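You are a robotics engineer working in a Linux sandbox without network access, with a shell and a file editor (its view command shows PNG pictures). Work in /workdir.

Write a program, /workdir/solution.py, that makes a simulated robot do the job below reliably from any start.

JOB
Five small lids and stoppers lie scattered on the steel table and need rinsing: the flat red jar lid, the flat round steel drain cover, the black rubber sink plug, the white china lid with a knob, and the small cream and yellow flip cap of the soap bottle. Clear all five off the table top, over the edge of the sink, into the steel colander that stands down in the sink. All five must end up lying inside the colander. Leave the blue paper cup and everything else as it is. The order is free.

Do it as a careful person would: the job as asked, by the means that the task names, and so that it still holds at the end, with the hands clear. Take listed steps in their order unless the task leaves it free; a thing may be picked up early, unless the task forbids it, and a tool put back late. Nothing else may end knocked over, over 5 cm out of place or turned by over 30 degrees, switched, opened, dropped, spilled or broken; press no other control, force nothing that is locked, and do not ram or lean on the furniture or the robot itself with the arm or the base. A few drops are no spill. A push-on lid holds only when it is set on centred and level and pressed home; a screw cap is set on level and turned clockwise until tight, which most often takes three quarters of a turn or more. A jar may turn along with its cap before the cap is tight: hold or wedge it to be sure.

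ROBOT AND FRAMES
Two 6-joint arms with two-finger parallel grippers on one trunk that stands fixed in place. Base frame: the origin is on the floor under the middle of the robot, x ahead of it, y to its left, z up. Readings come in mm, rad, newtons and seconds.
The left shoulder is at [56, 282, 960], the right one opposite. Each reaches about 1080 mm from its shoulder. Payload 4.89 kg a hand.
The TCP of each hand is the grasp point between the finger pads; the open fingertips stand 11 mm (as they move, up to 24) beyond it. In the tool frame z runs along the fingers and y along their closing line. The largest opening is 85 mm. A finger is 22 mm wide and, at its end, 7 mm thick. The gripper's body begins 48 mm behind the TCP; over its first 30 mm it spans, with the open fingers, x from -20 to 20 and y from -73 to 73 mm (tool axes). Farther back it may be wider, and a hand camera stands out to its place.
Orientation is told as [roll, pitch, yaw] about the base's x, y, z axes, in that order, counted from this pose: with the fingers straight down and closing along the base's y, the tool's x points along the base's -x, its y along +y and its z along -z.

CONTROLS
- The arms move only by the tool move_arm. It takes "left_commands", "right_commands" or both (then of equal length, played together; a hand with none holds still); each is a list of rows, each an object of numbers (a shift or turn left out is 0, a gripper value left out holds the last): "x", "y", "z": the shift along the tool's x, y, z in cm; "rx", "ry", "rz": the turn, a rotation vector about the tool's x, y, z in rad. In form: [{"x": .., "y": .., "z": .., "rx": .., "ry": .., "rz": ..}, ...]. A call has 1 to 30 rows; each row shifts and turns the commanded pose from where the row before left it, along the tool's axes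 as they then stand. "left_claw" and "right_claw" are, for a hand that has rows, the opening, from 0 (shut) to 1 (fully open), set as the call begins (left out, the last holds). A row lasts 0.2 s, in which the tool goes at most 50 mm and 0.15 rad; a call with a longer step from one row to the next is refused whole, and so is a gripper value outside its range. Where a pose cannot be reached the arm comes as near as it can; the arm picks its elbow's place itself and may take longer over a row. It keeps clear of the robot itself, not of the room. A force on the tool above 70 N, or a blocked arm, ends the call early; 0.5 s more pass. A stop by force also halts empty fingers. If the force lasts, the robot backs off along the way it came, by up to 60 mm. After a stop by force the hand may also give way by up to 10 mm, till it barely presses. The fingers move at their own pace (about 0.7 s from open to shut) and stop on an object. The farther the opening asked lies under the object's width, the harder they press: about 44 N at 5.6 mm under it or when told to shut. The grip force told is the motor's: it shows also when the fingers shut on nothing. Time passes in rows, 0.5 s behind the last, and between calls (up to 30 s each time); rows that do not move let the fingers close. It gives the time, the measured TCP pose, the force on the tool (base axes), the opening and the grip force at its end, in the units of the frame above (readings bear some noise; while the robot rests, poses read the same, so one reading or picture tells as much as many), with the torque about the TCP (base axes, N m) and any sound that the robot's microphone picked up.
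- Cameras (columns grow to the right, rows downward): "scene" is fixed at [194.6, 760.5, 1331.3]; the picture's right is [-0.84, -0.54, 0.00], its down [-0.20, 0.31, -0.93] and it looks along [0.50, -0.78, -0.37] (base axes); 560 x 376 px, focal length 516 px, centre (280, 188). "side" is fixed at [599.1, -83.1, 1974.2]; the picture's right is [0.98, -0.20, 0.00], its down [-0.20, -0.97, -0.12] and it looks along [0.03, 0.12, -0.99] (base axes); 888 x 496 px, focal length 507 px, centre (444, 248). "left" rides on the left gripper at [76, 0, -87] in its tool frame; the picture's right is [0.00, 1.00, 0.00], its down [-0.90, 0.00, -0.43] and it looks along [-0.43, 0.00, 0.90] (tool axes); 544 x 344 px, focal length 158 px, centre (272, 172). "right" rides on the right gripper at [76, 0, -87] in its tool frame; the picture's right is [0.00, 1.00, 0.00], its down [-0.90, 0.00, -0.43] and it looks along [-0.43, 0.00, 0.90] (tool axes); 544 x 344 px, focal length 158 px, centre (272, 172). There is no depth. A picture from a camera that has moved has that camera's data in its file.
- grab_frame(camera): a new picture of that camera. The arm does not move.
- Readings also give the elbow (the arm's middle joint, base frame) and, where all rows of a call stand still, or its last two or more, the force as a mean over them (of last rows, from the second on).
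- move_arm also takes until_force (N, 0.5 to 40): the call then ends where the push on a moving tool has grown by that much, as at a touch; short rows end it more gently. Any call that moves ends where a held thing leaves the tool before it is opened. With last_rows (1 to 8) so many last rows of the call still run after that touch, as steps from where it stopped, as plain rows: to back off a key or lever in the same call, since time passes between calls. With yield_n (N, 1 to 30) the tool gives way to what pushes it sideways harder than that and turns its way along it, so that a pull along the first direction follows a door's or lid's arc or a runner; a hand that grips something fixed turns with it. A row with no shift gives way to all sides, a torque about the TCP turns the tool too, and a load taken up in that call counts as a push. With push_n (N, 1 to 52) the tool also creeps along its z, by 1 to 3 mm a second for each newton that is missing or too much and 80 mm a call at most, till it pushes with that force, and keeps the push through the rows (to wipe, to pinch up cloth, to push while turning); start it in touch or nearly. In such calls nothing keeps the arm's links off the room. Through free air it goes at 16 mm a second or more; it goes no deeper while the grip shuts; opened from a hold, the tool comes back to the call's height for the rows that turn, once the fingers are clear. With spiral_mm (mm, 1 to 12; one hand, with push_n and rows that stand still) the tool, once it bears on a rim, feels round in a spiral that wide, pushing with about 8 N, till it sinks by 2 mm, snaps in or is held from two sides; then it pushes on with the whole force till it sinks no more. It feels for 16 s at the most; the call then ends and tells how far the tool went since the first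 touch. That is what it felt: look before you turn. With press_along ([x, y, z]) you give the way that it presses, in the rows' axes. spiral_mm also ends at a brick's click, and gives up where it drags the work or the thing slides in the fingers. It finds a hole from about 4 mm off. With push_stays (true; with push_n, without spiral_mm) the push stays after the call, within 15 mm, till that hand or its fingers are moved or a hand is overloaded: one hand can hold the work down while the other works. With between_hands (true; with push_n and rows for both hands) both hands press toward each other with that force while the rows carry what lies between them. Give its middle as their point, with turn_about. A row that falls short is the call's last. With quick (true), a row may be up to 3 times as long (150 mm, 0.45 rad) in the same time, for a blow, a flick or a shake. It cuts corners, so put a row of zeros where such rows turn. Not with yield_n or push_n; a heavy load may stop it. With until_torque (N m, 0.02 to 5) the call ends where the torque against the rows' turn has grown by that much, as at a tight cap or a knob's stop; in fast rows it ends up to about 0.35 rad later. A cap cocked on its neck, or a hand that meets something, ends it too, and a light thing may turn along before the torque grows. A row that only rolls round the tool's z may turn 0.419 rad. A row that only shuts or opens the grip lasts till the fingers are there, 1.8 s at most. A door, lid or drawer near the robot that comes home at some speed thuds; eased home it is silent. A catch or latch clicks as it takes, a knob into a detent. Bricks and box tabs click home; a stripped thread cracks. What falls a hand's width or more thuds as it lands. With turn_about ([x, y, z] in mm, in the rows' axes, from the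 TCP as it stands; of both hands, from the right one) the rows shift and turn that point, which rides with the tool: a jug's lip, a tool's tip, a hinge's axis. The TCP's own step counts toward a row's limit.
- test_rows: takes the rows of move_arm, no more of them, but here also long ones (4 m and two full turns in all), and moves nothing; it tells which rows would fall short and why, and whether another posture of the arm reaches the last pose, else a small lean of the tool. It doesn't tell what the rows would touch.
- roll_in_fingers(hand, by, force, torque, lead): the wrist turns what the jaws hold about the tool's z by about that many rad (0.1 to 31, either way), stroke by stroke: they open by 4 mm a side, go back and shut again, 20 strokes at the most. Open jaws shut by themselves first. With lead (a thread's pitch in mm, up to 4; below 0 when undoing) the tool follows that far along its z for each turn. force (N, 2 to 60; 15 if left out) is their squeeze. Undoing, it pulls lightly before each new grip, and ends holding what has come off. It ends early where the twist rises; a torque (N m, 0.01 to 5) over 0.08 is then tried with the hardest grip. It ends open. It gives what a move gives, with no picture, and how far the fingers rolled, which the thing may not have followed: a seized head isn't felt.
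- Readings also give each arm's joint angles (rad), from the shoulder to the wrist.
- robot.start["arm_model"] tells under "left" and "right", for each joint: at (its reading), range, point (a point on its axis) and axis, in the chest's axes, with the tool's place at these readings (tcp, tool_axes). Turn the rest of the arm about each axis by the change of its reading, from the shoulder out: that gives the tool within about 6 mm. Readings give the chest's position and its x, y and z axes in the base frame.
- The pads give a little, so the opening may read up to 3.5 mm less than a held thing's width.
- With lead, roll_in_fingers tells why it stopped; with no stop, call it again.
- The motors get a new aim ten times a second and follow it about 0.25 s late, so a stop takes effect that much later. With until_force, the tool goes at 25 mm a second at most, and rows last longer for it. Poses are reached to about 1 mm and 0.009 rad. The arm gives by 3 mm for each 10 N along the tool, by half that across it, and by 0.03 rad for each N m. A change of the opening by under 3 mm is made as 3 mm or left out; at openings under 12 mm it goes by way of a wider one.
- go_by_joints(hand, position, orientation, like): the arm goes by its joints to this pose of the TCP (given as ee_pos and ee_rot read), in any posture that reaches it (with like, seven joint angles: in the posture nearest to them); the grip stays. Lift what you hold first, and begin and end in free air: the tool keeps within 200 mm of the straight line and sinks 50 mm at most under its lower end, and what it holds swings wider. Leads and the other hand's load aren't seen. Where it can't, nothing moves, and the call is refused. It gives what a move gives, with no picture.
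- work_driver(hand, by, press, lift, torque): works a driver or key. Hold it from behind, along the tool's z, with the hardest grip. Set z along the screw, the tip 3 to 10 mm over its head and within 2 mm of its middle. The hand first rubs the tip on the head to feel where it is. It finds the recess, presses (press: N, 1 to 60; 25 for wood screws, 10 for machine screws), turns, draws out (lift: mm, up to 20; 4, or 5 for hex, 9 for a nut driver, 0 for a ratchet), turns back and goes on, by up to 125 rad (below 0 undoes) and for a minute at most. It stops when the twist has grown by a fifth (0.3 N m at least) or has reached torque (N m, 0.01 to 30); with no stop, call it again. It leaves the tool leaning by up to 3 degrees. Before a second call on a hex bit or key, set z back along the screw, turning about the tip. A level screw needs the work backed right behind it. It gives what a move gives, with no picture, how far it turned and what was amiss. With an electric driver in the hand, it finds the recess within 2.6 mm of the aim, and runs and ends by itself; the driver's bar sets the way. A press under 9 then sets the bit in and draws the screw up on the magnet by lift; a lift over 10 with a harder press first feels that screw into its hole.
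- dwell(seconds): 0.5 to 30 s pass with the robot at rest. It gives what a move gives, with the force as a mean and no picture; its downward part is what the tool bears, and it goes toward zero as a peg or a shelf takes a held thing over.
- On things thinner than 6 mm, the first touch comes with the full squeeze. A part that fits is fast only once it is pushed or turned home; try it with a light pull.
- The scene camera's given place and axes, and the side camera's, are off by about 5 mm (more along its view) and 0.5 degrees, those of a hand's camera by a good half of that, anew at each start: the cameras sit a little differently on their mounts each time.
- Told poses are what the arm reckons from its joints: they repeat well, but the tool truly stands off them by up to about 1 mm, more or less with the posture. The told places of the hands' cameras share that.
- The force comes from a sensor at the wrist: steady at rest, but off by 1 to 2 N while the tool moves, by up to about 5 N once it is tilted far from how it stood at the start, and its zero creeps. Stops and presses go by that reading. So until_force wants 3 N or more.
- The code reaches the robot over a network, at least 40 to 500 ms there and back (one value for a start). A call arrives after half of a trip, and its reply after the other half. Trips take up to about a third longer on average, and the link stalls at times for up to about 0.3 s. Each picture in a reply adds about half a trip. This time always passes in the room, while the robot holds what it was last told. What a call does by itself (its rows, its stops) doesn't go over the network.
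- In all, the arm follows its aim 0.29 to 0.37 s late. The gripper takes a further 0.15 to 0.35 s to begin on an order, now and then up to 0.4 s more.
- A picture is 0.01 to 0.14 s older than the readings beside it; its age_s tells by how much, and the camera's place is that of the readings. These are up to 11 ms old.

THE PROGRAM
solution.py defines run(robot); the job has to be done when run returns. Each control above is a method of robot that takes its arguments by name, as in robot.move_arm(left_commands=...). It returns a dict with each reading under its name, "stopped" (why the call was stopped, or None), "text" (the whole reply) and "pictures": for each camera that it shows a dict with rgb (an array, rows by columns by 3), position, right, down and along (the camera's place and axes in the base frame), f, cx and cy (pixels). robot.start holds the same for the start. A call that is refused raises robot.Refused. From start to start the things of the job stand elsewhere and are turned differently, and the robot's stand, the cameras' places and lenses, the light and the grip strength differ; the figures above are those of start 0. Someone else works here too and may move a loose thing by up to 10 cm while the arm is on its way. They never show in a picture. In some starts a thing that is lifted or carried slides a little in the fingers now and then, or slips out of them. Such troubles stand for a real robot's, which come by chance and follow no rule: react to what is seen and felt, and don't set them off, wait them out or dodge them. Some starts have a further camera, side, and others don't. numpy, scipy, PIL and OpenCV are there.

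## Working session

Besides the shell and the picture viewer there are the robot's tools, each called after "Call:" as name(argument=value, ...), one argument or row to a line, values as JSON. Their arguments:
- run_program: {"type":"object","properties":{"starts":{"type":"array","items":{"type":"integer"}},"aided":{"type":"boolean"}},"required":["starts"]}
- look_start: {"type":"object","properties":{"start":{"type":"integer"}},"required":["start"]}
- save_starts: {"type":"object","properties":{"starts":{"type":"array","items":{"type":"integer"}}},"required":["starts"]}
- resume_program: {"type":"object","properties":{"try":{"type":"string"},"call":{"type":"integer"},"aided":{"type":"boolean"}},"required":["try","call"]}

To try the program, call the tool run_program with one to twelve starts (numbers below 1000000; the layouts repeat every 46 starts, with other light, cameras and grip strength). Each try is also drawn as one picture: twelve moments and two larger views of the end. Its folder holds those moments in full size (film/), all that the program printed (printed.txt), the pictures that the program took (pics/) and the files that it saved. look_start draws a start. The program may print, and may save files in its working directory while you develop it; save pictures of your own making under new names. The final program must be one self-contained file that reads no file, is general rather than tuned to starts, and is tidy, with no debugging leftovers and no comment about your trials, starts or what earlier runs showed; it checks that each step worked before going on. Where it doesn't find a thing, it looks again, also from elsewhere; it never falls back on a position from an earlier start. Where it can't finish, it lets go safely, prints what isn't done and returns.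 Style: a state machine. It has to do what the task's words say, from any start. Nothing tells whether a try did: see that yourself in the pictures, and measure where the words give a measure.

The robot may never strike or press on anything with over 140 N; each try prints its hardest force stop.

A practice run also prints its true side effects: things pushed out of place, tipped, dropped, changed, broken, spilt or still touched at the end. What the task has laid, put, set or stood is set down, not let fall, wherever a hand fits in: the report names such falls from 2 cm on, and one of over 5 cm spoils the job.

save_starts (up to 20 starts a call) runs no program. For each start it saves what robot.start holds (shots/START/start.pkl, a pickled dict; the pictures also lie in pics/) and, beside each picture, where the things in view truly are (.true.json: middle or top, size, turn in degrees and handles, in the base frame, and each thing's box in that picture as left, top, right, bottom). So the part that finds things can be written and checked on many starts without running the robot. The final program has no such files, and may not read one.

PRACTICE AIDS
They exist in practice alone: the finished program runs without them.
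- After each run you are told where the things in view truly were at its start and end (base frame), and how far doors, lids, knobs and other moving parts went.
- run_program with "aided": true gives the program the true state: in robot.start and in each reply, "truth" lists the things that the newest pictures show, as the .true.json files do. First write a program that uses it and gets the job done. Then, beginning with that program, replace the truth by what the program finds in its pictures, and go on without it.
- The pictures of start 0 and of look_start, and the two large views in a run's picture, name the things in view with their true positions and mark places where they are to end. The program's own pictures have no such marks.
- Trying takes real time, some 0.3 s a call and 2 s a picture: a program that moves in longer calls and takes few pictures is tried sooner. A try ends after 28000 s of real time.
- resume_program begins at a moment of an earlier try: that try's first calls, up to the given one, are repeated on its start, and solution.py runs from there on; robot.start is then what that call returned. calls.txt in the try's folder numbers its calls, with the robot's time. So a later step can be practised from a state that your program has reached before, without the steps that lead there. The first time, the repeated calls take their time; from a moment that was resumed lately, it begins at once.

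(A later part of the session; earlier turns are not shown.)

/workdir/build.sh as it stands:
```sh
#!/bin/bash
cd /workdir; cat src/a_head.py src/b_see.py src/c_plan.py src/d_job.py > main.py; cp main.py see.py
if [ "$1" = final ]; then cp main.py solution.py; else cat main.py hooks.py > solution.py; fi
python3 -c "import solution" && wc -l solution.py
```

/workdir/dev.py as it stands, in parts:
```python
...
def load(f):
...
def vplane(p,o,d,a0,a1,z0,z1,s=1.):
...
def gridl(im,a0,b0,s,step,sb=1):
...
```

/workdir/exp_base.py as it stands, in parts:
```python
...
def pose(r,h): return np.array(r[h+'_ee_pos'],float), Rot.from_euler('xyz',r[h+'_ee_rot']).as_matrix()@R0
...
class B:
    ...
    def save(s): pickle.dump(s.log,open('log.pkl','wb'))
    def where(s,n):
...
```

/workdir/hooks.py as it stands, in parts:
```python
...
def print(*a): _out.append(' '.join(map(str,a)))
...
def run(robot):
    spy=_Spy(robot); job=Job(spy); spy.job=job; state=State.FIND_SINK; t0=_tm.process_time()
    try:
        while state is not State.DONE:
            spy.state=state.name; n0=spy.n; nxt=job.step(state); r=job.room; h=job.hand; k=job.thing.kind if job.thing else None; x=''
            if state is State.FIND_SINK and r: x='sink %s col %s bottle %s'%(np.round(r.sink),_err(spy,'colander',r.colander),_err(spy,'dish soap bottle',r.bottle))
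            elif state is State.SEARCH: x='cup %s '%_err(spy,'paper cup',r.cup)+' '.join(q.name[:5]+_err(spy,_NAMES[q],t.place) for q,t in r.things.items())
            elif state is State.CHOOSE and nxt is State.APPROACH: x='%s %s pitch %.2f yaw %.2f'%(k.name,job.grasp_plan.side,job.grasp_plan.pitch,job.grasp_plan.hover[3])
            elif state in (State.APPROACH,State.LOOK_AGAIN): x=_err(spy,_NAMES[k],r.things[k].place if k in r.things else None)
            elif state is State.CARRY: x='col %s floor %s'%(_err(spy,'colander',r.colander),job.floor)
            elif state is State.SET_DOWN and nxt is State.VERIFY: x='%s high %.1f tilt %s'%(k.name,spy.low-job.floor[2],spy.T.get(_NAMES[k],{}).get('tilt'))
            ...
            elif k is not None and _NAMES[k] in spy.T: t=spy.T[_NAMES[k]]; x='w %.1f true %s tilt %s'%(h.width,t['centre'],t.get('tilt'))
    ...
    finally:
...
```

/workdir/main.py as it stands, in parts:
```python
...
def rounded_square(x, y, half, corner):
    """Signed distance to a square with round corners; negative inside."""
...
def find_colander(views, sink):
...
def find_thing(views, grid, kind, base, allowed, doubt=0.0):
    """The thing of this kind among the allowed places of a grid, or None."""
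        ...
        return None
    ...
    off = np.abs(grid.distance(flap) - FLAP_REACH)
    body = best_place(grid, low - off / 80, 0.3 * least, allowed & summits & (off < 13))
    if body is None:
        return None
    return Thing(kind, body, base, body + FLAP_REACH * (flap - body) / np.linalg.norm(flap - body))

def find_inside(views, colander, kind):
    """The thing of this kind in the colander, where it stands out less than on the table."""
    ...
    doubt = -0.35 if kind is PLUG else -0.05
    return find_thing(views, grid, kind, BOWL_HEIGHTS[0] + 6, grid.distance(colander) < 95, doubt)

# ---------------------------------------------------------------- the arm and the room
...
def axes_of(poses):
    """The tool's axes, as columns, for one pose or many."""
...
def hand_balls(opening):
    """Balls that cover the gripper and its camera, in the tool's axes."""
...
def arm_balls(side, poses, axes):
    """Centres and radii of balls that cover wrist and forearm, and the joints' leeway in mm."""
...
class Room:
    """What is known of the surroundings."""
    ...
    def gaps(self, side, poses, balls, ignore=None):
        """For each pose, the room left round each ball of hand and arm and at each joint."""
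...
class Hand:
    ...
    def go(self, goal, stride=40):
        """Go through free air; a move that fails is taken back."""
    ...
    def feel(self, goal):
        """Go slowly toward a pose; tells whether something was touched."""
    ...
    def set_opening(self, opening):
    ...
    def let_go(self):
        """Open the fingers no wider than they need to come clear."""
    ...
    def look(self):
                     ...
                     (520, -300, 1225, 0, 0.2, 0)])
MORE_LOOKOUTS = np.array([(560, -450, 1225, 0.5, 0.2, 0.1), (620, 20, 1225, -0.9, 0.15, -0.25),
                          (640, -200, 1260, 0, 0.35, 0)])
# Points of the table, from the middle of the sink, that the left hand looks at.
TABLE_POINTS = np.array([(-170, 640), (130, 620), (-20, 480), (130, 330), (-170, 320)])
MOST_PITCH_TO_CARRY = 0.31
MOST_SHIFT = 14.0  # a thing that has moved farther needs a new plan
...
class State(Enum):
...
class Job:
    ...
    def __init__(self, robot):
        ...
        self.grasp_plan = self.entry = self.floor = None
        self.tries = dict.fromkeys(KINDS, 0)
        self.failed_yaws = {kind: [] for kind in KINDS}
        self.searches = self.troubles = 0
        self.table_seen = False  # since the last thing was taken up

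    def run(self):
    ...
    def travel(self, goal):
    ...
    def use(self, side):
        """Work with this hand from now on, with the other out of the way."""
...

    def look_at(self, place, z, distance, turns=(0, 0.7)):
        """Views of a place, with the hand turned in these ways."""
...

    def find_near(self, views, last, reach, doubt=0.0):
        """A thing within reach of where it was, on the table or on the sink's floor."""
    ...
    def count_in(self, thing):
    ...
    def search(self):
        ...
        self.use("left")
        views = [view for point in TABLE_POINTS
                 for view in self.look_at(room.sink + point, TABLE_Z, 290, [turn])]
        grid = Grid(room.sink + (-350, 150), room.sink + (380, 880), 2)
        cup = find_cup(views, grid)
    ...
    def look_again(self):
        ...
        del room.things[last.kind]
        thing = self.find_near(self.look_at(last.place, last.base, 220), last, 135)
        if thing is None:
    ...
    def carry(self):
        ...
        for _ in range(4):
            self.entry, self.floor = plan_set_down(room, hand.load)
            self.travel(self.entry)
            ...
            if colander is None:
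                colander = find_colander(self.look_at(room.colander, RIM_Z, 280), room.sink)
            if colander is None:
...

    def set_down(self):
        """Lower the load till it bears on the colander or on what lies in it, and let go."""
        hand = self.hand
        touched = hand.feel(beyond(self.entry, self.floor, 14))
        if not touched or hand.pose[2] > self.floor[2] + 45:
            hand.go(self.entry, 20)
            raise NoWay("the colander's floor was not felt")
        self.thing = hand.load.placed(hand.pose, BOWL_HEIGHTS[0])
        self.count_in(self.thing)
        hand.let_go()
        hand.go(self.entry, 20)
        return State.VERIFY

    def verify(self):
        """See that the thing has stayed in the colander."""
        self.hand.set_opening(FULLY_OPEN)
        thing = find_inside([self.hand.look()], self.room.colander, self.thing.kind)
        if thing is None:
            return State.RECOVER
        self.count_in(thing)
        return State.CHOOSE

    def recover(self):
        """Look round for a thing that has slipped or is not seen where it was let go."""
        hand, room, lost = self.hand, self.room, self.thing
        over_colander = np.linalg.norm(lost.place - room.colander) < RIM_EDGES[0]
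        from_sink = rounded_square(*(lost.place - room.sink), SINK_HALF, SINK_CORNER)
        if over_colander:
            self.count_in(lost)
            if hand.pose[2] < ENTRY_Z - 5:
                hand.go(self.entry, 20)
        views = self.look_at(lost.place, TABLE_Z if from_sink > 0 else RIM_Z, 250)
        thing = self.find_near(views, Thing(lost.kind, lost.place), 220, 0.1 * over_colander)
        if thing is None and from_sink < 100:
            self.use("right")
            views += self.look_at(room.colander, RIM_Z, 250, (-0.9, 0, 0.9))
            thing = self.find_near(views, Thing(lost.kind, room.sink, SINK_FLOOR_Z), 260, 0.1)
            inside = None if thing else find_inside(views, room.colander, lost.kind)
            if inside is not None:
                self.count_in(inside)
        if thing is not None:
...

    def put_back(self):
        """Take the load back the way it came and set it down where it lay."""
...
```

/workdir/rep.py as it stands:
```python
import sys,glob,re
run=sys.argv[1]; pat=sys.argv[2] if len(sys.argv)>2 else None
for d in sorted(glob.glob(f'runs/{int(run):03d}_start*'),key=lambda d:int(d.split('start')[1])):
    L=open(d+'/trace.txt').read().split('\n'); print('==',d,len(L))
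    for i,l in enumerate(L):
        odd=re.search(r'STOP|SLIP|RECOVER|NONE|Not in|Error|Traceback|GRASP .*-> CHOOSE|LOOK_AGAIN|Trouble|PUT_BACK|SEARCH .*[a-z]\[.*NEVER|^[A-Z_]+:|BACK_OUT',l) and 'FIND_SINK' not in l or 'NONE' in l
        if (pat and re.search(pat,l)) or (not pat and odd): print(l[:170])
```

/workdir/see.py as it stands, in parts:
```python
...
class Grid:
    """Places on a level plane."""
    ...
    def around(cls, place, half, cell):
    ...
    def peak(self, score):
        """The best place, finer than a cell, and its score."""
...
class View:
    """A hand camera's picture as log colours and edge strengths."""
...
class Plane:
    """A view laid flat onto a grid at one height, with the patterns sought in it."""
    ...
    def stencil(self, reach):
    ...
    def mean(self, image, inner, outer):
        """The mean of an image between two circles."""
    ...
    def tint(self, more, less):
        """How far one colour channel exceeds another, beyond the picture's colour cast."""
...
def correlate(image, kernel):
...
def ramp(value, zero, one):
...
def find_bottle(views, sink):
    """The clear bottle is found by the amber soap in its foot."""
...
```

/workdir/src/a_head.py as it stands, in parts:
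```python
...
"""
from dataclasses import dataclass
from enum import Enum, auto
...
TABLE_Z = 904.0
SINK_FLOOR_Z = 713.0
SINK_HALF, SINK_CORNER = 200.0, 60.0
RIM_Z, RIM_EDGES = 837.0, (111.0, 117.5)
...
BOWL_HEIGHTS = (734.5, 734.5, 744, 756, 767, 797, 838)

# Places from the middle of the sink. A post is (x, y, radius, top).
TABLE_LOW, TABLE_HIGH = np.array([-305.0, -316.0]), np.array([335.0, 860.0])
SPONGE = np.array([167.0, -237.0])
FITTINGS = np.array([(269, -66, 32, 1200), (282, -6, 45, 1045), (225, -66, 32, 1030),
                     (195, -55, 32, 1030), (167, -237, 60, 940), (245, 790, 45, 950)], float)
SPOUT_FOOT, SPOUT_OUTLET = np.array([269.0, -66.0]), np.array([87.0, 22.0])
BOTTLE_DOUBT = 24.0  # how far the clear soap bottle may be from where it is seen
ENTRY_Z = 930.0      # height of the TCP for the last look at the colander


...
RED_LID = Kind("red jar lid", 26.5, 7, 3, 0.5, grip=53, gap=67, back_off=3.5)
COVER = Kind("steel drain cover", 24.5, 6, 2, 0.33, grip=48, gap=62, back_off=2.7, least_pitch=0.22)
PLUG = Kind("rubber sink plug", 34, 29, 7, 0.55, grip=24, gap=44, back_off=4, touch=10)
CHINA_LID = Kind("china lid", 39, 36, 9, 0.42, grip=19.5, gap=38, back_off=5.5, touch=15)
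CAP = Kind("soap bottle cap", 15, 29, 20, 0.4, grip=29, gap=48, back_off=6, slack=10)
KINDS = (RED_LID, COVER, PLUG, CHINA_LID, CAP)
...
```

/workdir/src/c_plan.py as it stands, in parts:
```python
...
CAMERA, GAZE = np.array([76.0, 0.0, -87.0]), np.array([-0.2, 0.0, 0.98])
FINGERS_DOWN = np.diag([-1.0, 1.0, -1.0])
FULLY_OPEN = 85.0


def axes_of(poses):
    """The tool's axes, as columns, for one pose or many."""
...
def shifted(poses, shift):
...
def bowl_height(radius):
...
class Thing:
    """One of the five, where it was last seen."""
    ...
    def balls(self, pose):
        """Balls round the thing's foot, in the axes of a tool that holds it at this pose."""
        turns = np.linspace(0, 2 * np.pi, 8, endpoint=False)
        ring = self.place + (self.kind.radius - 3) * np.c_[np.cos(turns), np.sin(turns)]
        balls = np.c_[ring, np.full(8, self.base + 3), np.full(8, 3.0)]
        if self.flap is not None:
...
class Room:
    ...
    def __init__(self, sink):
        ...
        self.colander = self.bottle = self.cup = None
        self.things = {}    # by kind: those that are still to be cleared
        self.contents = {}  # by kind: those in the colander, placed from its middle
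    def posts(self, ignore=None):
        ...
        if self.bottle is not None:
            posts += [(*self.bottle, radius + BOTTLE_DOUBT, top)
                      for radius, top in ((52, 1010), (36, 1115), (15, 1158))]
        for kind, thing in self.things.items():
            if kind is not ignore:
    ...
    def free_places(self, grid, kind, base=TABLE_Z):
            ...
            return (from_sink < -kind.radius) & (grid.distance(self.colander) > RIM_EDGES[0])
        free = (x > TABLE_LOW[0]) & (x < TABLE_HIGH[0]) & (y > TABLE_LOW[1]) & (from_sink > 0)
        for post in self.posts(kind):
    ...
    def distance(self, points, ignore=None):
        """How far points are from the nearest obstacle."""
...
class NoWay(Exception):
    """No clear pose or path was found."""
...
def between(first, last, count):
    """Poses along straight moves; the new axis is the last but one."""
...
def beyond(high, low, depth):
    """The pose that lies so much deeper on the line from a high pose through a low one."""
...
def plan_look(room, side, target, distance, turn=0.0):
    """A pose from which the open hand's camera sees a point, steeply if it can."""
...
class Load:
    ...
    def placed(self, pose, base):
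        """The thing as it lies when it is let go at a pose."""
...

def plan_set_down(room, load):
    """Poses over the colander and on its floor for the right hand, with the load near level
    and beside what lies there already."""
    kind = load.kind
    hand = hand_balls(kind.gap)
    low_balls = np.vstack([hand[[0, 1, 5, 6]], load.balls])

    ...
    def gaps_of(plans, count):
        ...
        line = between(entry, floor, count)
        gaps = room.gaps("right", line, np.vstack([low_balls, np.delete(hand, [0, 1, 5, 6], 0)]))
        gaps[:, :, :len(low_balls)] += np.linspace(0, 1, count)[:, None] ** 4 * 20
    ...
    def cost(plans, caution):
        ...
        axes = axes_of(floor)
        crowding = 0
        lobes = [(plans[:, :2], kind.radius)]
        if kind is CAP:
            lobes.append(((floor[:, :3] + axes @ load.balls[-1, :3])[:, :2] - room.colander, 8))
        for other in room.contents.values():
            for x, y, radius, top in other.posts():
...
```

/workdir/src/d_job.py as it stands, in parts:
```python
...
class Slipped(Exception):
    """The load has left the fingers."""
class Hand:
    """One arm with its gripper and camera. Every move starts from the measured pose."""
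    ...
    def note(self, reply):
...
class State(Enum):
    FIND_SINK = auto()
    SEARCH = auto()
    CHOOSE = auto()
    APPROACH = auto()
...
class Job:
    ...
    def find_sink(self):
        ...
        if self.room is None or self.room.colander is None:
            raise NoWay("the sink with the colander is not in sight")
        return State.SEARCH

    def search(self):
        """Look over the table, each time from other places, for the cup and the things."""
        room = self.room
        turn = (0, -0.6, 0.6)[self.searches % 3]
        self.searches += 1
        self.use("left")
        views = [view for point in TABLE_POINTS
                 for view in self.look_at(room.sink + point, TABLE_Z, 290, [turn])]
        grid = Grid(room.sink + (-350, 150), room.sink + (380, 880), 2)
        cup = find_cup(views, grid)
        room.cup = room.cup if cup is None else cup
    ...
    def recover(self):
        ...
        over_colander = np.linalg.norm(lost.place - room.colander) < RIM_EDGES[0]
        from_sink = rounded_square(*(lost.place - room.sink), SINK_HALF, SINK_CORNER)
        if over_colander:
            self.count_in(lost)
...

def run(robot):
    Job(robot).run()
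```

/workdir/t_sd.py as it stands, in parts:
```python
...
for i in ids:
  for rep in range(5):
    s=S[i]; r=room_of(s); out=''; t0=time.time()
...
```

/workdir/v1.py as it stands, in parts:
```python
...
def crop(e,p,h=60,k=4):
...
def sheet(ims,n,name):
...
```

```bash
cd /workdir && sed -n '1,21p;50,54p' runs/013_start75/trace.txt | cut -c1-190; sed -n '58,66p;186,191p' runs/013_start75/calls.txt | cut -c1-330; grep -n "CARRY  \|GRASP  " runs/013_start17/trace.txt | head -4; sed -n '52,57p' runs/013_start17/calls.txt | cut -c1-250; sed -n '50,54p' runs/012_start5/calls.txt | cut -c1-250;  grep -n "GRASP  " runs/012_start5/trace.txt | head -3
```

```text
  0  14s FIND_SINK    sink [ 845. -286.] col [ 907 -317]e[-1 -1] bottle [ 601 -416]e[10 -2] -> SEARCH
 13  27s SEARCH       cup [801 381]e[3 1] red j[598  78]e[ 0 -2] rubbe[942 139]e[ 1 -2] china[700 412]e[2 0] soap [858  49]e[ 0 -1] steel[725  -9]e[-2 -1] -> CHOOSE
 24  27s CHOOSE       red jar lid right pitch 0.07 yaw 0.56 -> APPROACH
 24  41s APPROACH     [602  83]e[4 3] -> GRASP
 27  51s GRASP        w 53.2 true [595.0, 79.0, 941.0] tilt 1 -> CARRY
 33  62s CARRY        col [ 909 -319]e[ 1 -3] floor [ 899.12 -303.55  772.14   -0.39    0.05    0.68] -> SET_DOWN
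 38  77s SET_DOWN     red jar lid high -0.1 tilt 0 -> VERIFY
 43  78s VERIFY       red jar lid in [ 895 -291]e[ 2 -3] out - z 738.0 tilt 0 -> CHOOSE
 45  78s CHOOSE       steel drain cover right pitch 0.22 yaw 0.38 -> APPROACH
 45  84s APPROACH     [730  -7]e[3 1] -> GRASP
 49  94s GRASP        w 48.9 true [720.0, -11.0, 940.0] tilt 0 -> CARRY
 55 108s CARRY        col [ 907 -321]e[-1 -5] floor [ 911.96 -308.83  770.62   -2.81    0.1     0.67] -> SET_DOWN
   STOP 62 stopped in row 15 (right hand): the arm was blocked (forearm on something outside); the commanded pose is now the measured one
 60 124s SET_DOWN     steel drain cover high 6.3 tilt 13 -> VERIFY
 65 125s VERIFY       steel drain cover in [ 903 -288]e[-18  10] out - z 744.0 tilt 13 -> CHOOSE
 67 125s CHOOSE       rubber sink plug left pitch 0.22 yaw -0.16 -> APPROACH
 67 138s APPROACH     [942 139]e[ 8 50] -> LOOK_AGAIN
 72 144s LOOK_AGAIN   [936  86]e[ 1 -2] -> CHOOSE
 77 144s CHOOSE       rubber sink plug left pitch 0.22 yaw -0.32 -> APPROACH
 77 147s APPROACH     [937  86]e[ 2 -2] -> GRASP
 79 158s GRASP        w 24.0 true [926.0, 91.0, 961.0] tilt 1 -> BRING_NEARER
Trouble in SET_DOWN: the colander's floor was not felt.
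187 355s SET_DOWN     w 29.2 true [877.0, -356.0, 914.0] tilt 11 -> PUT_BACK
190 373s PUT_BACK     w 48.3 true [855.0, 50.0, 918.0] tilt 0 -> CHOOSE
200 373s CHOOSE       soap bottle cap right pitch 0.22 yaw 1.19 -> APPROACH
200 376s APPROACH     [857  52]e[2 2] -> LOOK_AGAIN
58 107.1 s move_arm
59 107.2 s grab_frame
60 108.3 s move_arm
61 115.1 s move_arm
62 118.9 s move_arm
63 120.0 s dwell
64 121.4 s move_arm
65 123.8 s move_arm
66 125.2 s move_arm
186 342.3 s grab_frame
187 343.4 s move_arm
188 350.2 s move_arm
189 352.5 s move_arm
190 354.9 s move_arm
191 356.7 s move_arm
5: 27  52s GRASP        w 53.2 true [676.0, 79.0, 941.0] tilt 0 -> CARRY
6: 33  59s CARRY        col [ 808 -277]e[-1  1] floor [ 826.31 -245.77  761.46    1.07    0.06   -0.04] -> SET_DOWN
11: 46  89s GRASP        w 48.0 true [760.0, -20.0, 940.0] tilt 0 -> CARRY
14: 52  94s CARRY        col [ 811 -278]e[2 0] floor [ 825.86 -306.99  759.94   -1.02    0.07   -0.3 ] -> RECOVER
52 88.6 s move_arm
53 92.5 s move_arm
54 92.6 s grab_frame
55 93.2 s move_arm
56 94.3 s dwell
57 96.2 s move_arm
50 84.9 s move_arm
51 87.0 s move_arm
52 88.3 s move_arm
53 93.5 s move_arm
54 94.6 s dwell
5: 27  50s GRASP        w 52.7 true [603.0, 130.0, 940.0] tilt 0 -> CARRY
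11: 46  88s GRASP        w 48.0 true [647.0, 47.0, 938.0] tilt 1 -> CARRY
18: 68 133s GRASP        w 23.6 true [980.0, 281.0, 962.0] tilt 1 -> BRING_NEARER
```

```bash
cd /workdir && cat > v2.py <<'EOF'
from main import *
np.set_printoptions(precision=1,suppress=True,linewidth=200)
r=Room(np.array([845.,-286])); r.colander=np.array([907,-321.]); r.bottle=np.array([601,-416.])
for p in ([899.12,-303.55,772.14,-0.39,0.05,0.68],[911.96,-308.83,776.9,-2.81,0.1,0.67]):
    p=np.array([p]); c,rad,l=arm_balls('right',p,axes_of(p)); g=r.gaps('right',p,hand_balls(62))[0]
    print(np.c_[c[0],g[19:34]][[0,2,3,4,5,6,7,8,9,10,11]].T, l)
EOF
python3 v2.py; ls runs/013_start75/film/ | head -20
```

```text
[[ 766.3  839.3  759.2  768.4  777.5  731.1  693.3  655.5  617.6  579.8  542. ]
 [-430.3 -445.5 -586.1 -542.1 -498.  -552.7 -544.8 -536.9 -529.1 -521.2 -513.3]
 [ 973.3  965.3  970.7  970.7  970.7  989.6 1010.9 1032.2 1053.4 1074.7 1096. ]
 [  39.5   24.4   19.7   19.7   19.7   39.6   36.5   14.8    8.3    1.3    7.8]] [[ 93.6 498.4 256.5]]
[[ 767.4  840.7  759.9  769.3  778.6  731.9  694.   656.2  618.3  580.5  542.6]
 [-433.  -448.5 -588.8 -544.8 -500.7 -555.3 -547.2 -539.2 -531.2 -523.2 -515.1]
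 [ 971.6  967.9  970.3  970.3  970.3  989.2 1010.3 1031.5 1052.6 1073.8 1095. ]
 [  36.5   25.2   19.3   19.3   19.3   39.2   38.9   16.8   10.5    3.1    9. ]] [[ 92.2 499.8  14.9]]
00_0s.png
01_23s.png
02_55s.png
03_86s.png
04_115s.png
05_147s.png
06_186s.png
07_238s.png
08_302s.png
09_396s.png
10_493s.png
11_613s.png
```

View /workdir/runs/013_start75/film.png

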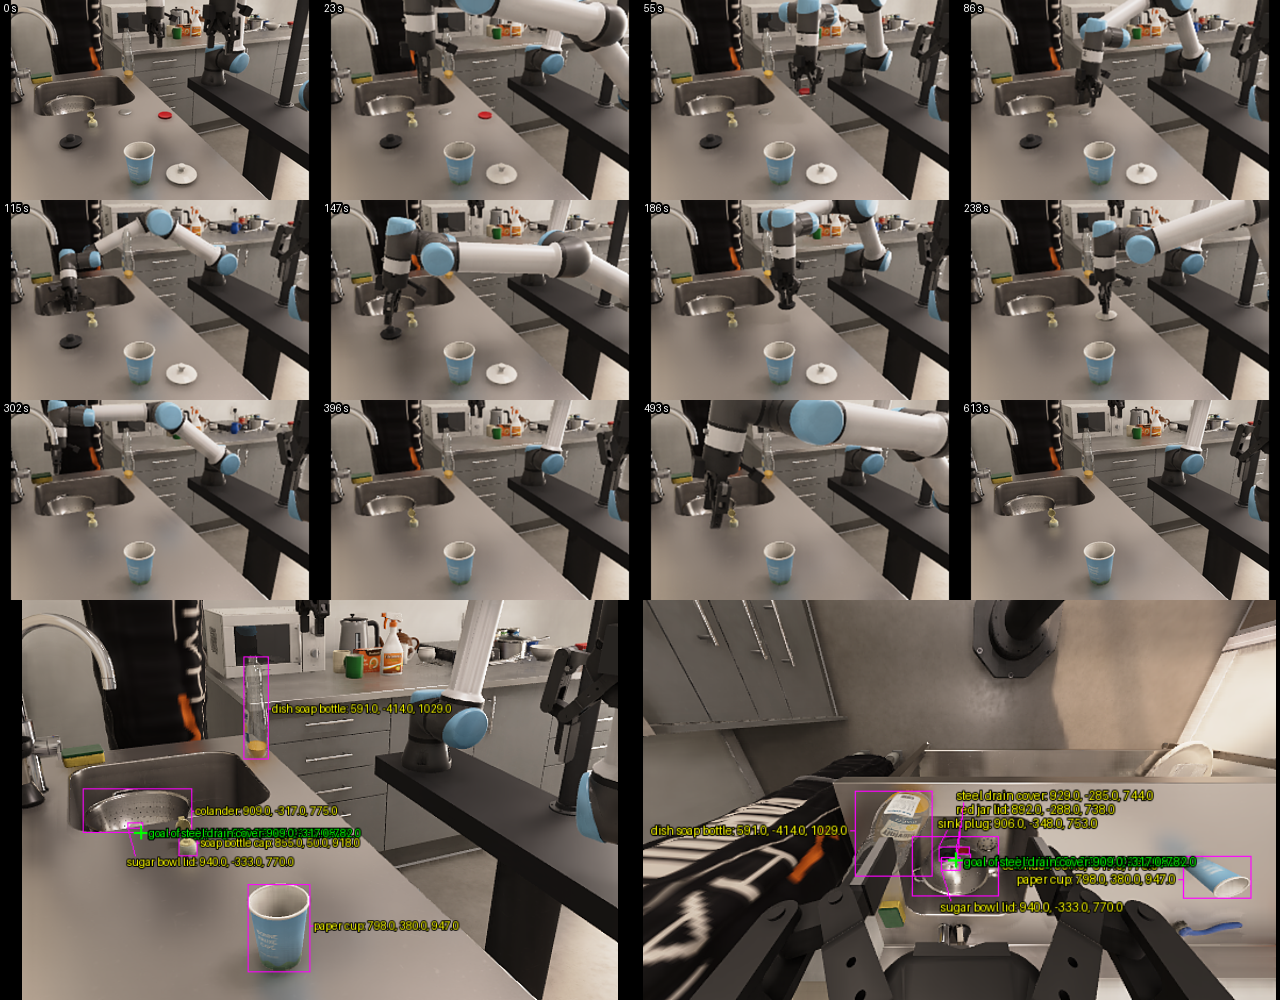

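```bash
cd /workdir && cat > v3.py <<'EOF'
from v1 import *; import dev
L=pickle.load(open('runs/013_start75/log.pkl','rb'))
ims=[]
for k in (0,2,3):
    p={q:(np.array(v) if isinstance(v,list) else v) for q,v in L[k]['pic'].items()}
    im=dev.vplane(p,(0,-630),(1,0),450,1250,700,1300,2); ims.append(dev.gridl(im,450,1300,2,100,-1))
a=np.hstack(ims)
c=[crop(e,e['truth']['soap bottle cap']['centre'],50,3) for e in L if e['n']>199 and e['state'] in('APPROACH','LOOK_AGAIN')][:4]
b=np.hstack([cv2.resize(L[k]['pic']['rgb'],(600,380)) for k in (3,4)])
Image.fromarray(np.vstack([a,b,np.hstack(c)])).save('tmp.png')
EOF
python3 v3.py
```

```text
(no output)
```

View /workdir/tmp.png

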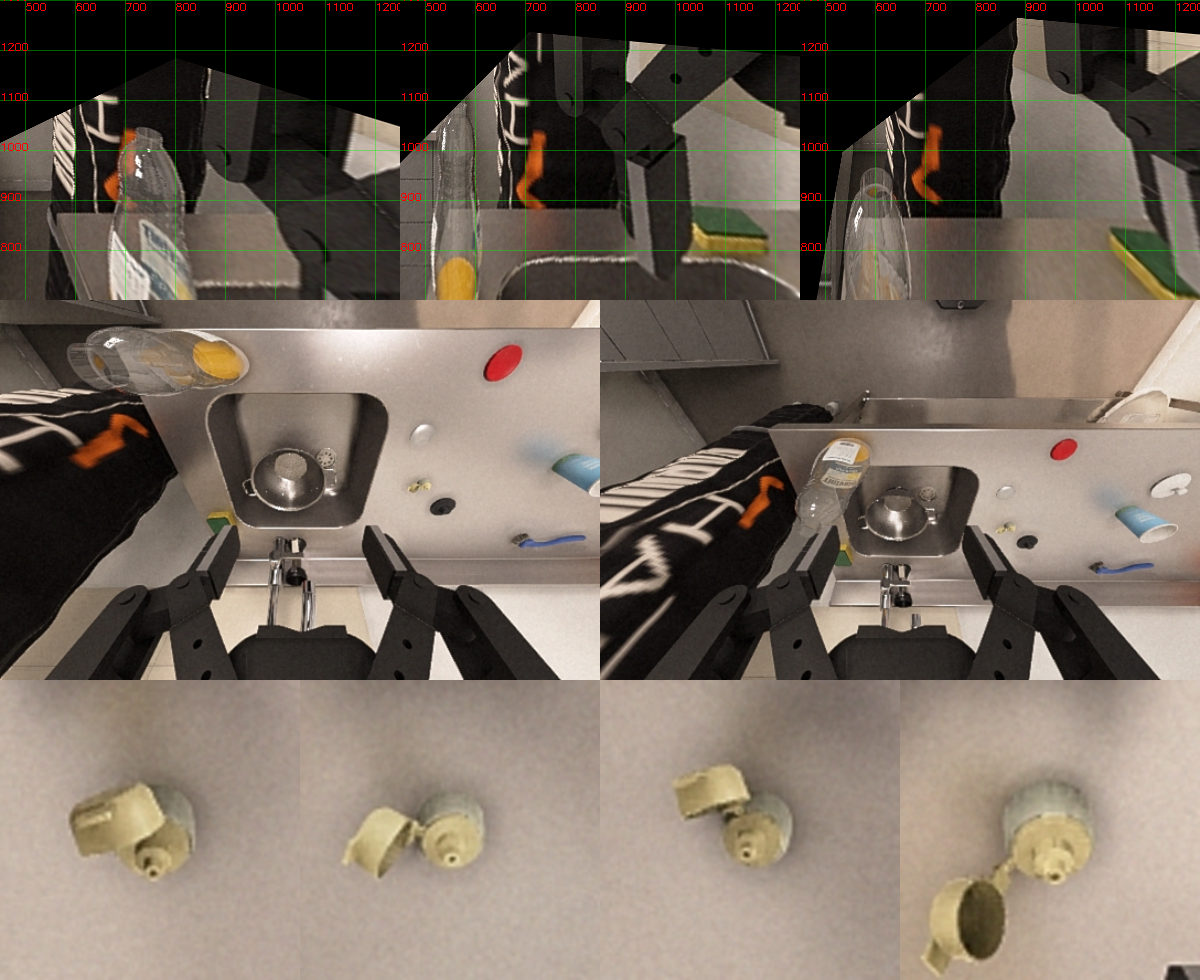

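```bash
cd /workdir
python3 - <<'EOF'
p='src/a_head.py'; s=open(p).read()
s=s.replace('''# Places from the middle of the sink. A post is (x, y, radius, top).
''','''# Places from the middle of the sink. A post is (x, y, radius, top). The fittings are the tap,
# the overflow tube, the sponge, the brush and the column that stands beyond the table's end.
''')
s=s.replace('''(167, -237, 60, 940), (245, 790, 45, 950)], float)''','''(167, -237, 60, 940), (245, 790, 45, 950),
                     (-190, -435, 100, 2000), (-115, -435, 100, 2000), (-40, -435, 100, 2000)])''')
open(p,'w').write(s)

p='src/b_see.py'; s=open(p).read()
s=s.replace('''allowed & summits & (off < 13))
    if body is None:
        return None
''','''allowed & summits & (off < 15))
    if body is None:
        return Thing(kind, flap, base, flap)
''')
s=s.replace('''    return find_thing(views, grid, kind, BOWL_HEIGHTS[0] + 6, grid.distance(colander) < 95, doubt)
''','''    found = (find_thing(views, grid, kind, BOWL_HEIGHTS[0] + pile, grid.distance(colander) < 95, doubt)
             for pile in (6, 22))
    return next(filter(None, found), None)
''').replace('''    found = (find_thing(views, grid, kind, BOWL_HEIGHTS[0] + pile, grid.distance(colander) < 95, doubt)
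             for pile in (6, 22))''','''    inside = grid.distance(colander) < 95
    found = (find_thing(views, grid, kind, BOWL_HEIGHTS[0] + z, inside, doubt) for z in (6, 22))''')
open(p,'w').write(s)

p='src/c_plan.py'; s=open(p).read()
s=s.replace("(y > TABLE_LOW[1]) & (from_sink > 0)","(y > -150) & (from_sink > 0)")
s=s.replace('''def plan_set_down(room, load):''','''def plan_set_down(room, load, blocked=()):''')
s=s.replace('''    and beside what lies there already."""''','''    and beside what lies there already. The cap's flip lid may brush the wall: it folds."""''')
s=s.replace("low_balls = np.vstack([hand[[0, 1, 5, 6]], load.balls])","low_balls = np.vstack([hand[FINGERTIPS], load.balls[:FOOT_BALLS]])")
s=s.replace("np.delete(hand, [0, 1, 5, 6], 0)","np.delete(hand, FINGERTIPS, 0)")
s=s.replace("FULLY_OPEN = 85.0\n","FULLY_OPEN = 85.0\nFINGERTIPS = [0, 1, 5, 6]  # among the hand's balls\nFOOT_BALLS = 8             # round a thing\n")
s=s.replace('''        turns = np.linspace(0, 2 * np.pi, 8, endpoint=False)''','''        turns = np.linspace(0, 2 * np.pi, FOOT_BALLS, endpoint=False)''')
s=s.replace("balls = np.c_[ring, np.full(8, self.base + 3), np.full(8, 3.0)]","balls = np.c_[ring, np.tile((self.base + 3, 3), (FOOT_BALLS, 1))]")
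s=s.replace('''        crowding = 0
        lobes = [(plans[:, :2], kind.radius)]
        if kind is CAP:
            lobes.append(((floor[:, :3] + axes @ load.balls[-1, :3])[:, :2] - room.colander, 8))
''','''        crowding = sum(6 * np.exp(-((plans[:, :2] - spot) ** 2).sum(1) / 900) for spot in blocked)
        lobes = [(plans[:, :2], kind.radius)]
        if kind is CAP:
            flap = floor[:, :3] + axes @ load.balls[-1, :3] - (*room.colander, 0)
            lobes.append((flap[:, :2], 8))
            crowding += np.maximum(bowl_height(np.hypot(*flap[:, :2].T) + 16) - flap[:, 2], 0) / 4
''')
open(p,'w').write(s)

p='src/d_job.py'; s=open(p).read()
s=s.replace("(560, -450, 1225, 0.5, 0.2, 0.1)","(600, -330, 1225, 0.6, 0.2, 0)")
i=s.index("    def look_at("); j=s.index("    def find_near(")
s=s[:i]+'''    def look_at(self, places, z, distance, turns):
        """Views of those places that the camera can get over, with the hand turned so."""
        hand, views = self.hand, []
        for place, turn in zip(places, turns):
            with suppress(NoWay):
                self.travel(plan_look(self.room, hand.side, np.append(place, z), distance, turn))
                if hand.load is None:
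                    hand.set_opening(FULLY_OPEN)
                views.append(hand.look())
        if not views:
            raise NoWay("no clear pose to look from")
        return views

    def look_round(self, place, z):
        """Views of a place from three sides."""
        return self.look_at(place + ((30, 55), (-60, 0), (30, -55)), z, 230, (0.5, 0, -0.5))

'''+s[j:]
s=s.replace('''        views = [view for point in TABLE_POINTS
                 for view in self.look_at(room.sink + point, TABLE_Z, 290, [turn])]
''','''        views = self.look_at(room.sink + TABLE_POINTS, TABLE_Z, 290, [turn] * len(TABLE_POINTS))
''')
s=s.replace("self.look_at(last.place, last.base, 220)","self.look_round(last.place, max(last.base, RIM_Z))")
s=s.replace("self.look_at(room.colander, RIM_Z, 280)","self.look_round(room.colander, TABLE_Z)")
s=s.replace("self.entry, self.floor = plan_set_down(room, hand.load)","self.entry, self.floor = plan_set_down(room, hand.load, self.blocked)")
s=s.replace('''        self.tries = dict.fromkeys(KINDS, 0)
''','''        self.blocked = []  # spots in the colander where the load came to bear too high
        self.tries = dict.fromkeys(KINDS, 0)
''')
s=s.replace("                self.table_seen = False\n","                self.table_seen, self.blocked = False, []\n")
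i=s.index("    def set_down("); j=s.index("    def put_back(")
s=s[:i]+'''    def set_down(self):
        """Lower the load till it bears on the colander or on what lies in it, and let go."""
        hand = self.hand
        hand.feel(beyond(self.entry, self.floor, 12))
        thing = hand.load.placed(hand.pose, BOWL_HEIGHTS[0])
        if hand.pose[2] > self.floor[2] + (34, 42, 55)[len(self.blocked)]:
            self.blocked.append(thing.place - self.room.colander)
            hand.go(self.entry, 20)
            return State.CARRY if len(self.blocked) < 3 else State.PUT_BACK
        self.thing = thing
        self.count_in(thing)
        hand.let_go()
        hand.go(self.entry, 20)
        return State.VERIFY

    def verify(self):
        """See that the thing has stayed in the colander."""
        room = self.room
        self.hand.set_opening(FULLY_OPEN)
        views = [self.hand.look()]
        colander = find_colander(views, room.sink)
        room.colander = room.colander if colander is None else colander
        thing = find_inside(views, room.colander, self.thing.kind)
        if thing is None:
            return State.RECOVER
        self.count_in(thing)
        return State.CHOOSE

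    def recover(self):
        """Look round for a thing that has slipped or is not seen where it was let go."""
        hand, room, lost = self.hand, self.room, self.thing
        over_colander = np.linalg.norm(lost.place - room.colander) < RIM_EDGES[0]
        if over_colander:
            self.count_in(lost)
            if hand.pose[2] < ENTRY_Z - 5:
                hand.go(self.entry, 20)
            thing = None
        else:
            views = self.look_round(lost.place, TABLE_Z)
            thing = self.find_near(views, Thing(lost.kind, lost.place), 220)
        if thing is None and rounded_square(*(lost.place - room.sink), SINK_HALF, SINK_CORNER) < 150:
            self.use("right")
            views = self.look_at(room.sink + SINK_POINTS, RIM_Z, 250, [0] * len(SINK_POINTS))
            thing = self.find_near(views, Thing(lost.kind, room.sink, SINK_FLOOR_Z), 260)
            inside = find_inside(views, room.colander, lost.kind)
            if inside is not None:
                self.count_in(inside)
        if thing is not None:
            room.things[lost.kind] = thing
        return State.CHOOSE

'''+s[j:]
s=s.replace('''MOST_PITCH_TO_CARRY = 0.31''','''SINK_POINTS = np.array([(50, 130), (-110, 130), (-110, -60), (20, -110)])
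MOST_PITCH_TO_CARRY = 0.31''')
s=s.replace("# Points of the table, from the middle of the sink, that the left hand looks at.","# Points to look at, from the middle of the sink.")
open(p,'w').write(s)
p='src/a_head.py'; s=open(p).read()
s=s.replace("from dataclasses import","from contextlib import suppress\nfrom dataclasses import")
open(p,'w').write(s)
EOF
./build.sh; awk 'length>100{print FILENAME": "FNR}' main.py; sed -i 's/for rep in range(5)/for rep in range(REPS)/; s/^rng=/REPS=int(__import__("os").environ.get("REPS",5)); rng=/' t_sd.py; REPS=4 python3 t_sd.py 29 25; REPS=1 python3 t_sd.py 13 18 5 6 7 8 9 24 26 12 19 28
```

```text
1253 solution.py
main.py: 1175
29 |r74 h 81 t0.45 g 3(28)|r71 h 92 t0.47 g 4(28)|r40 h 25 t0.38 g-0(22)|r34 h 24 t0.46 g 0(18)|r80 h 89 t0.28 g 2(28) 19s
29 |r77 h 75 t0.68 g 6(29)|r77 h 86 t0.33 g10(30)|r44 h 32 t0.45 g 0(18)|r35 h 28 t0.47 g 0(18)|r84 h 77 t0.69 g 6(30) 17s
29 |r34 h 17 t0.50 g 3(18)|r33 h 16 t0.51 g 6(29)|r38 h 19 t0.28 g 3(18)|r38 h 24 t0.32 g 1(29)|r32 h 16 t0.58 g 5(29) 7s
29 |r76 h 74 t0.78 g 4(29)|r76 h 79 t0.83 g 5(29)|r49 h 37 t0.49 g-0(10)|r39 h 33 t0.53 g 0(29)|r84 h 79 t0.76 g 4(28) 16s
25 |r33 h 25 t0.71 g 0(30)|r33 h 23 t0.73 g 0(30)|r40 h 25 t0.39 g 0(18)|r37 h 25 t0.46 g 1(29)|r33 h 19 t0.73 g 0(29) 10s
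25 |r34 h 17 t0.49 g 0(30)|r34 h 17 t0.53 g 0(30)|r37 h 20 t0.29 g 2(29)|r38 h 17 t0.50 g 0(29)|r33 h 12 t0.45 g 0(30) 10s
25 |r73 h 57 t0.73 g-0(29)|r73 h 58 t0.84 g-1(29)|r47 h 35 t0.48 g 0(18)|r38 h 31 t0.50 g 0(18)|r81 h 56 t0.74 g 0(18) 12s
25 |r34 h 21 t0.61 g 3(29)|r33 h 19 t0.59 g 2(29)|r39 h 23 t0.34 g 2(29)|r37 h 23 t0.45 g 2(18)|r33 h 16 t0.62 g 1(29) 7s
13 |r34 h  5 t0.07 g12(29)|r35 h  1 t0.05 g11(16)|r36 h 10 t0.08 g11(16)|r36 h 16 t0.03 g14(29)|r35 h  3 t0.21 g 8(16) 4s
18 |r33 h 13 t0.40 g 3(29)|r35 h 10 t0.34 g 1(16)|r37 h 18 t0.19 g 9(28)|r37 h 13 t0.36 g 3(28)|r35 h  8 t0.44 g 1(29) 6s
 5 |r33 h  8 t0.28 g 7(18)|r34 h  7 t0.26 g 2(16)|r36 h 12 t0.15 g 7(22)|r35 h 12 t0.33 g 3(22)|r34 h  6 t0.25 g 6(22) 4s
 6 |r34 h  7 t0.24 g 8(22)|r35 h  3 t0.13 g 1(16)|r36 h 13 t0.09 g 9(22)|r35 h 10 t0.28 g 4(22)|r35 h  5 t0.29 g 9(22) 4s
 7 |r33 h  4 t0.15 g 8(22)|r35 h  3 t0.06 g 7(16)|r36 h 12 t0.06 g10(22)|r36 h 10 t0.18 g10(15)|r35 h  4 t0.21 g 3(16) 4s
 8 |r35 h  6 t0.11 g 9(22)|r34 h  3 t0.14 g 8(16)|r36 h 11 t0.13 g 6(22)|r36 h 16 t0.10 g10(22)|r34 h  6 t0.27 g 9(22) 4s
 9 |r34 h  7 t0.19 g 5(18)|r34 h  6 t0.22 g 4(22)|r35 h 12 t0.12 g 9(22)|r37 h 16 t0.20 g 6(22)|r35 h  7 t0.31 g 7(22) 4s
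24 |r34 h  6 t0.22 g 9(22)|r34 h  3 t0.14 g 1(16)|r37 h 13 t0.08 g 8(16)|r36 h 17 t0.16 g 9(22)|r35 h  6 t0.25 g 3(16) 6s
26 |r34 h 10 t0.28 g 5(22)|r35 h  5 t0.17 g 3(16)|r37 h 15 t0.11 g12(22)|r37 h 14 t0.25 g 3(22)|r35 h  7 t0.34 g 7(22) 4s
12 |r34 h  6 t0.15 g 9(22)|r34 h  4 t0.18 g 6(22)|r35 h 10 t0.12 g 9(22)|r36 h 17 t0.14 g 8(22)|r35 h  6 t0.27 g 7(22) 4s
19 |r34 h  6 t0.11 g 9(22)|r34 h  3 t0.14 g 7(16)|r36 h 10 t0.15 g 7(22)|r36 h 17 t0.03 g12(22)|r35 h  6 t0.30 g10(22) 4s
28 |r34 h  3 t0.01 g20(18)|r35 h  3 t0.03 g14(16)|r37 h 10 t0.02 g10(16)|r36 h 16 t0.00 g18(14)|r34 h  2 t0.16 g 5(16) 4s
```

```bash
cd /workdir && cat > t_bot2.py <<'EOF'
from t_bot import *; from v1 import sheet
def amber_of(plane): return ramp(plane.tint(1,2),0.2,0.45)*ramp(plane.tint(0,1),-0.1,0.05)*plane.free
def refine(views,rough,A=50,B=29,z=913,ring=14,k=1.0,p=2.0):
    grid=Grid.around(rough,110,2); planes=[Plane(v,grid,TABLE_Z+z-904) for v in views]
    amb=np.array([amber_of(q) for q in planes]); img=(amb**1).mean(0)**(1/p)
    x,y=planes[0].stencil(A+ring); best=None
    for t in np.arange(0,np.pi,np.pi/18):
        r=np.hypot((x*np.cos(t)+y*np.sin(t))/A,(y*np.cos(t)-x*np.sin(t))/B)
        ins=r<=1
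        sc=correlate(img,ins/ins.sum())
        pl,s=grid.peak(np.where(grid.distance(rough)<35,sc*4,-1))
        if best is None or s>best[0]: best=s,pl,t
    return best,img
if __name__=='__main__':
  C=[]
  for d,pics,t,sink in out:
    V=[View(p) for p in pics]; C.append((d,V,t,find_bottle(V,sink)))
  for kw in (dict(),dict(p=1),dict(p=4),dict(A=46,B=26),dict(A=54,B=32),dict(z=920),dict(z=908)):
    E=[];ims=[]
    for d,V,t,b in C:
        (s,pl,a),img=refine(V,b,**kw); c=np.array(t['centre'][:2]); E.append(pl-c)
        if not kw:
            im=np.dstack([img*255]*3).astype('u1'); cv2.circle(im,tuple(int(q) for q in ((c-b+110)/2)[::-1]),1,(255,0,0),2); cv2.circle(im,tuple(int(q) for q in ((pl-b+110)/2)[::-1]),1,(0,255,0),1); ims.append(im[:110,:110])
    E=np.array(E); n=np.linalg.norm(E,axis=1); print(kw,E.mean(0).round(1),np.percentile(n,[50,80,95,100]).round(1))
    if ims: sheet(ims,11,'tmp.png')
EOF
python3 t_bot2.py
```

```text
{} [ 2.8 -4.2] [12.5 17.3 20.2 23.7]
{'p': 1} [ 2.9 -4.1] [12.4 16.6 20.3 23.6]
{'p': 4} [ 2.6 -4. ] [13.  18.  21.6 25.8]
{'A': 46, 'B': 26} [ 3.  -3.6] [12.6 15.9 19.2 24.9]
{'A': 54, 'B': 32} [ 2.6 -3. ] [12.5 17.  21.6 26.4]
{'z': 920} [0.3 3.2] [ 9.3 17.5 23.3 33. ]
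{'z': 908} [ 4.6 -9. ] [15.4 20.6 24.8 28.4]
```

View /workdir/tmp.png

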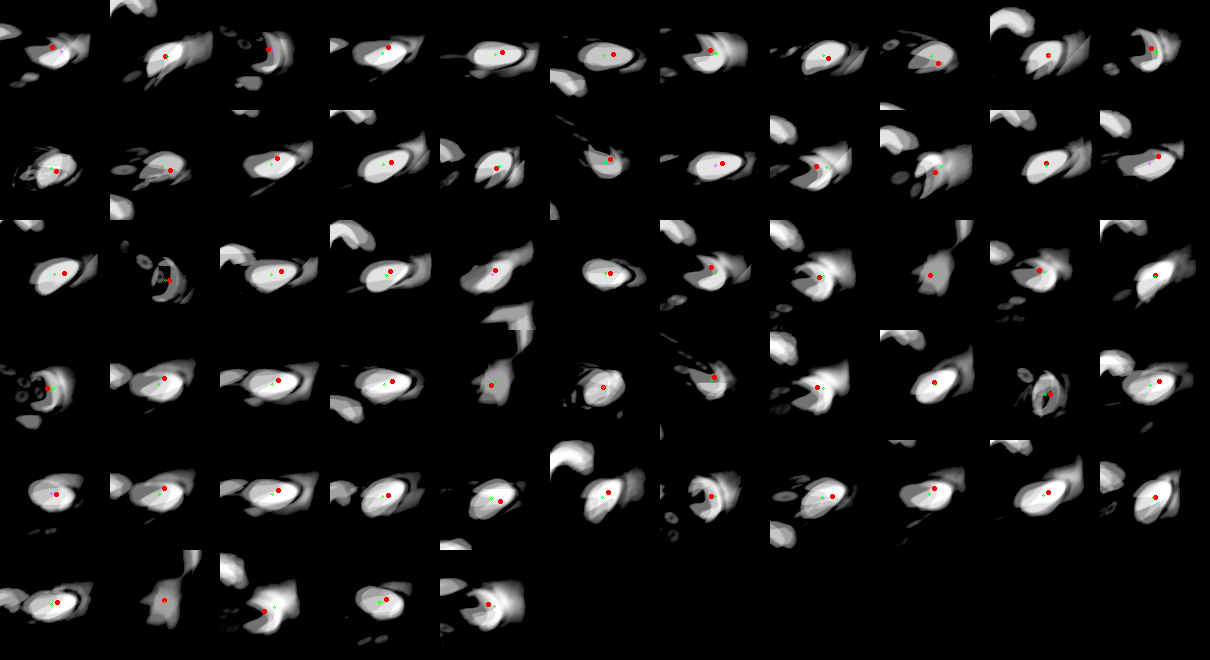

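```bash
cd /workdir && python3 - <<'EOF'
p='src/a_head.py'; s=open(p).read()
s=s.replace('''BOTTLE_DOUBT = 24.0  # how far the clear soap bottle may be from where it is seen
ENTRY_Z = 930.0      # height of the TCP for the last look at the colander
''','''BOTTLE_STEPS = ((52, 1005), (43, 1030), (35, 1055), (31, 1115), (15, 1158))  # radius, top
ENTRY_Z = 930.0  # height of the TCP for the last look at the colander
''')
open(p,'w').write(s)
p='src/c_plan.py'; s=open(p).read()
s=s.replace('''            posts += [(*self.bottle, radius + BOTTLE_DOUBT, top)
                      for radius, top in ((52, 1010), (36, 1115), (15, 1158))]
''','''            posts += [(*self.bottle, radius + self.bottle_doubt, top)
                      for radius, top in BOTTLE_STEPS]
''')
s=s.replace('''        self.things = {}    # by kind''','''        self.bottle_doubt = 26.0  # how far the clear bottle may be from where it is seen
        self.things = {}    # by kind''')
open(p,'w').write(s)
p='src/d_job.py'; s=open(p).read()
s=s.replace('''not in sight")
        return State.SEARCH
''','''not in sight")
        return State.SEARCH if self.room.bottle is None else State.PINPOINT_BOTTLE

    def pinpoint_bottle(self):
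        """A bottle that stands before the sink is in the arm's way: see it from straight above."""
        room, hand = self.room, self.hand
        above = np.array([*room.bottle, 1312, 0.9, 0, 0])
        above = shifted(above, -axes_of(above) @ CAMERA)
        if room.gaps("right", above, hand.balls()).min() > 5:
            self.travel(above)
            hand.look()
        return State.SEARCH
''')
s=s.replace("    SEARCH = auto()\n","    PINPOINT_BOTTLE = auto()\n    SEARCH = auto()\n")
s=s.replace('''        if thing is None and rounded_square(*(lost.place - room.sink), SINK_HALF, SINK_CORNER) < 150:''','''        from_sink = rounded_square(*(lost.place - room.sink), SINK_HALF, SINK_CORNER)
        if thing is None and from_sink < 150:''')
open(p,'w').write(s)
p='hooks.py'; s=open(p).read()
s=s.replace("def run(robot):",'''_DROPS=[]
_slide=Hand.slide
def _slide_drop(h,goal,stride,**o):
    job=_JOB[0]
    if h.load is not None and not o and _DROPS and _SPY[0].state in('CARRY','BRING_NEARER'):
        for d in _DROPS:
            if d[0] is not h.load.kind: continue
            for p in between(h.pose,goal,60):
                q=h.load.placed(p,0).place; r=job.room; fs=rounded_square(*(q-r.sink),SINK_HALF,SINK_CORNER)
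                if (d[1]=='gap' and fs<-d[0].radius-6 and np.linalg.norm(q-r.colander)>120) or (d[1]=='table' and fs>60 and np.linalg.norm(q-job.thing.place)>40):
                    _DROPS.remove(d); _slide(h,shifted(p,(0,0,d[2])),stride); print('   DROP',d[0].name,d[1],h.pose,q-r.sink,r.colander-r.sink)
                    for c in (d[0].gap/85,0.): h.note(h.robot.move_arm(**{h.side+'_commands':[{'z':0.}],h.side+'_claw':c}))
                    raise Slipped()
    return _slide(h,goal,stride,**o)
Hand.slide=_slide_drop
_JOB=[None]; _SPY=[None]
_ARM=[(RED_LID,'gap',0),(COVER,'gap',0),(PLUG,'table',60),(CHINA_LID,'table',50),(CAP,'table',50)]
def run(robot):''')
s=s.replace("spy.job=job; ","spy.job=job; _JOB[0]=job; _SPY[0]=spy; _DROPS[:]=_ARM; ")
open(p,'w').write(s)
EOF
sed -i 's/STOP|SLIP|/STOP|DROP|/' rep.py; ./build.sh
```

```text
1283 solution.py
```

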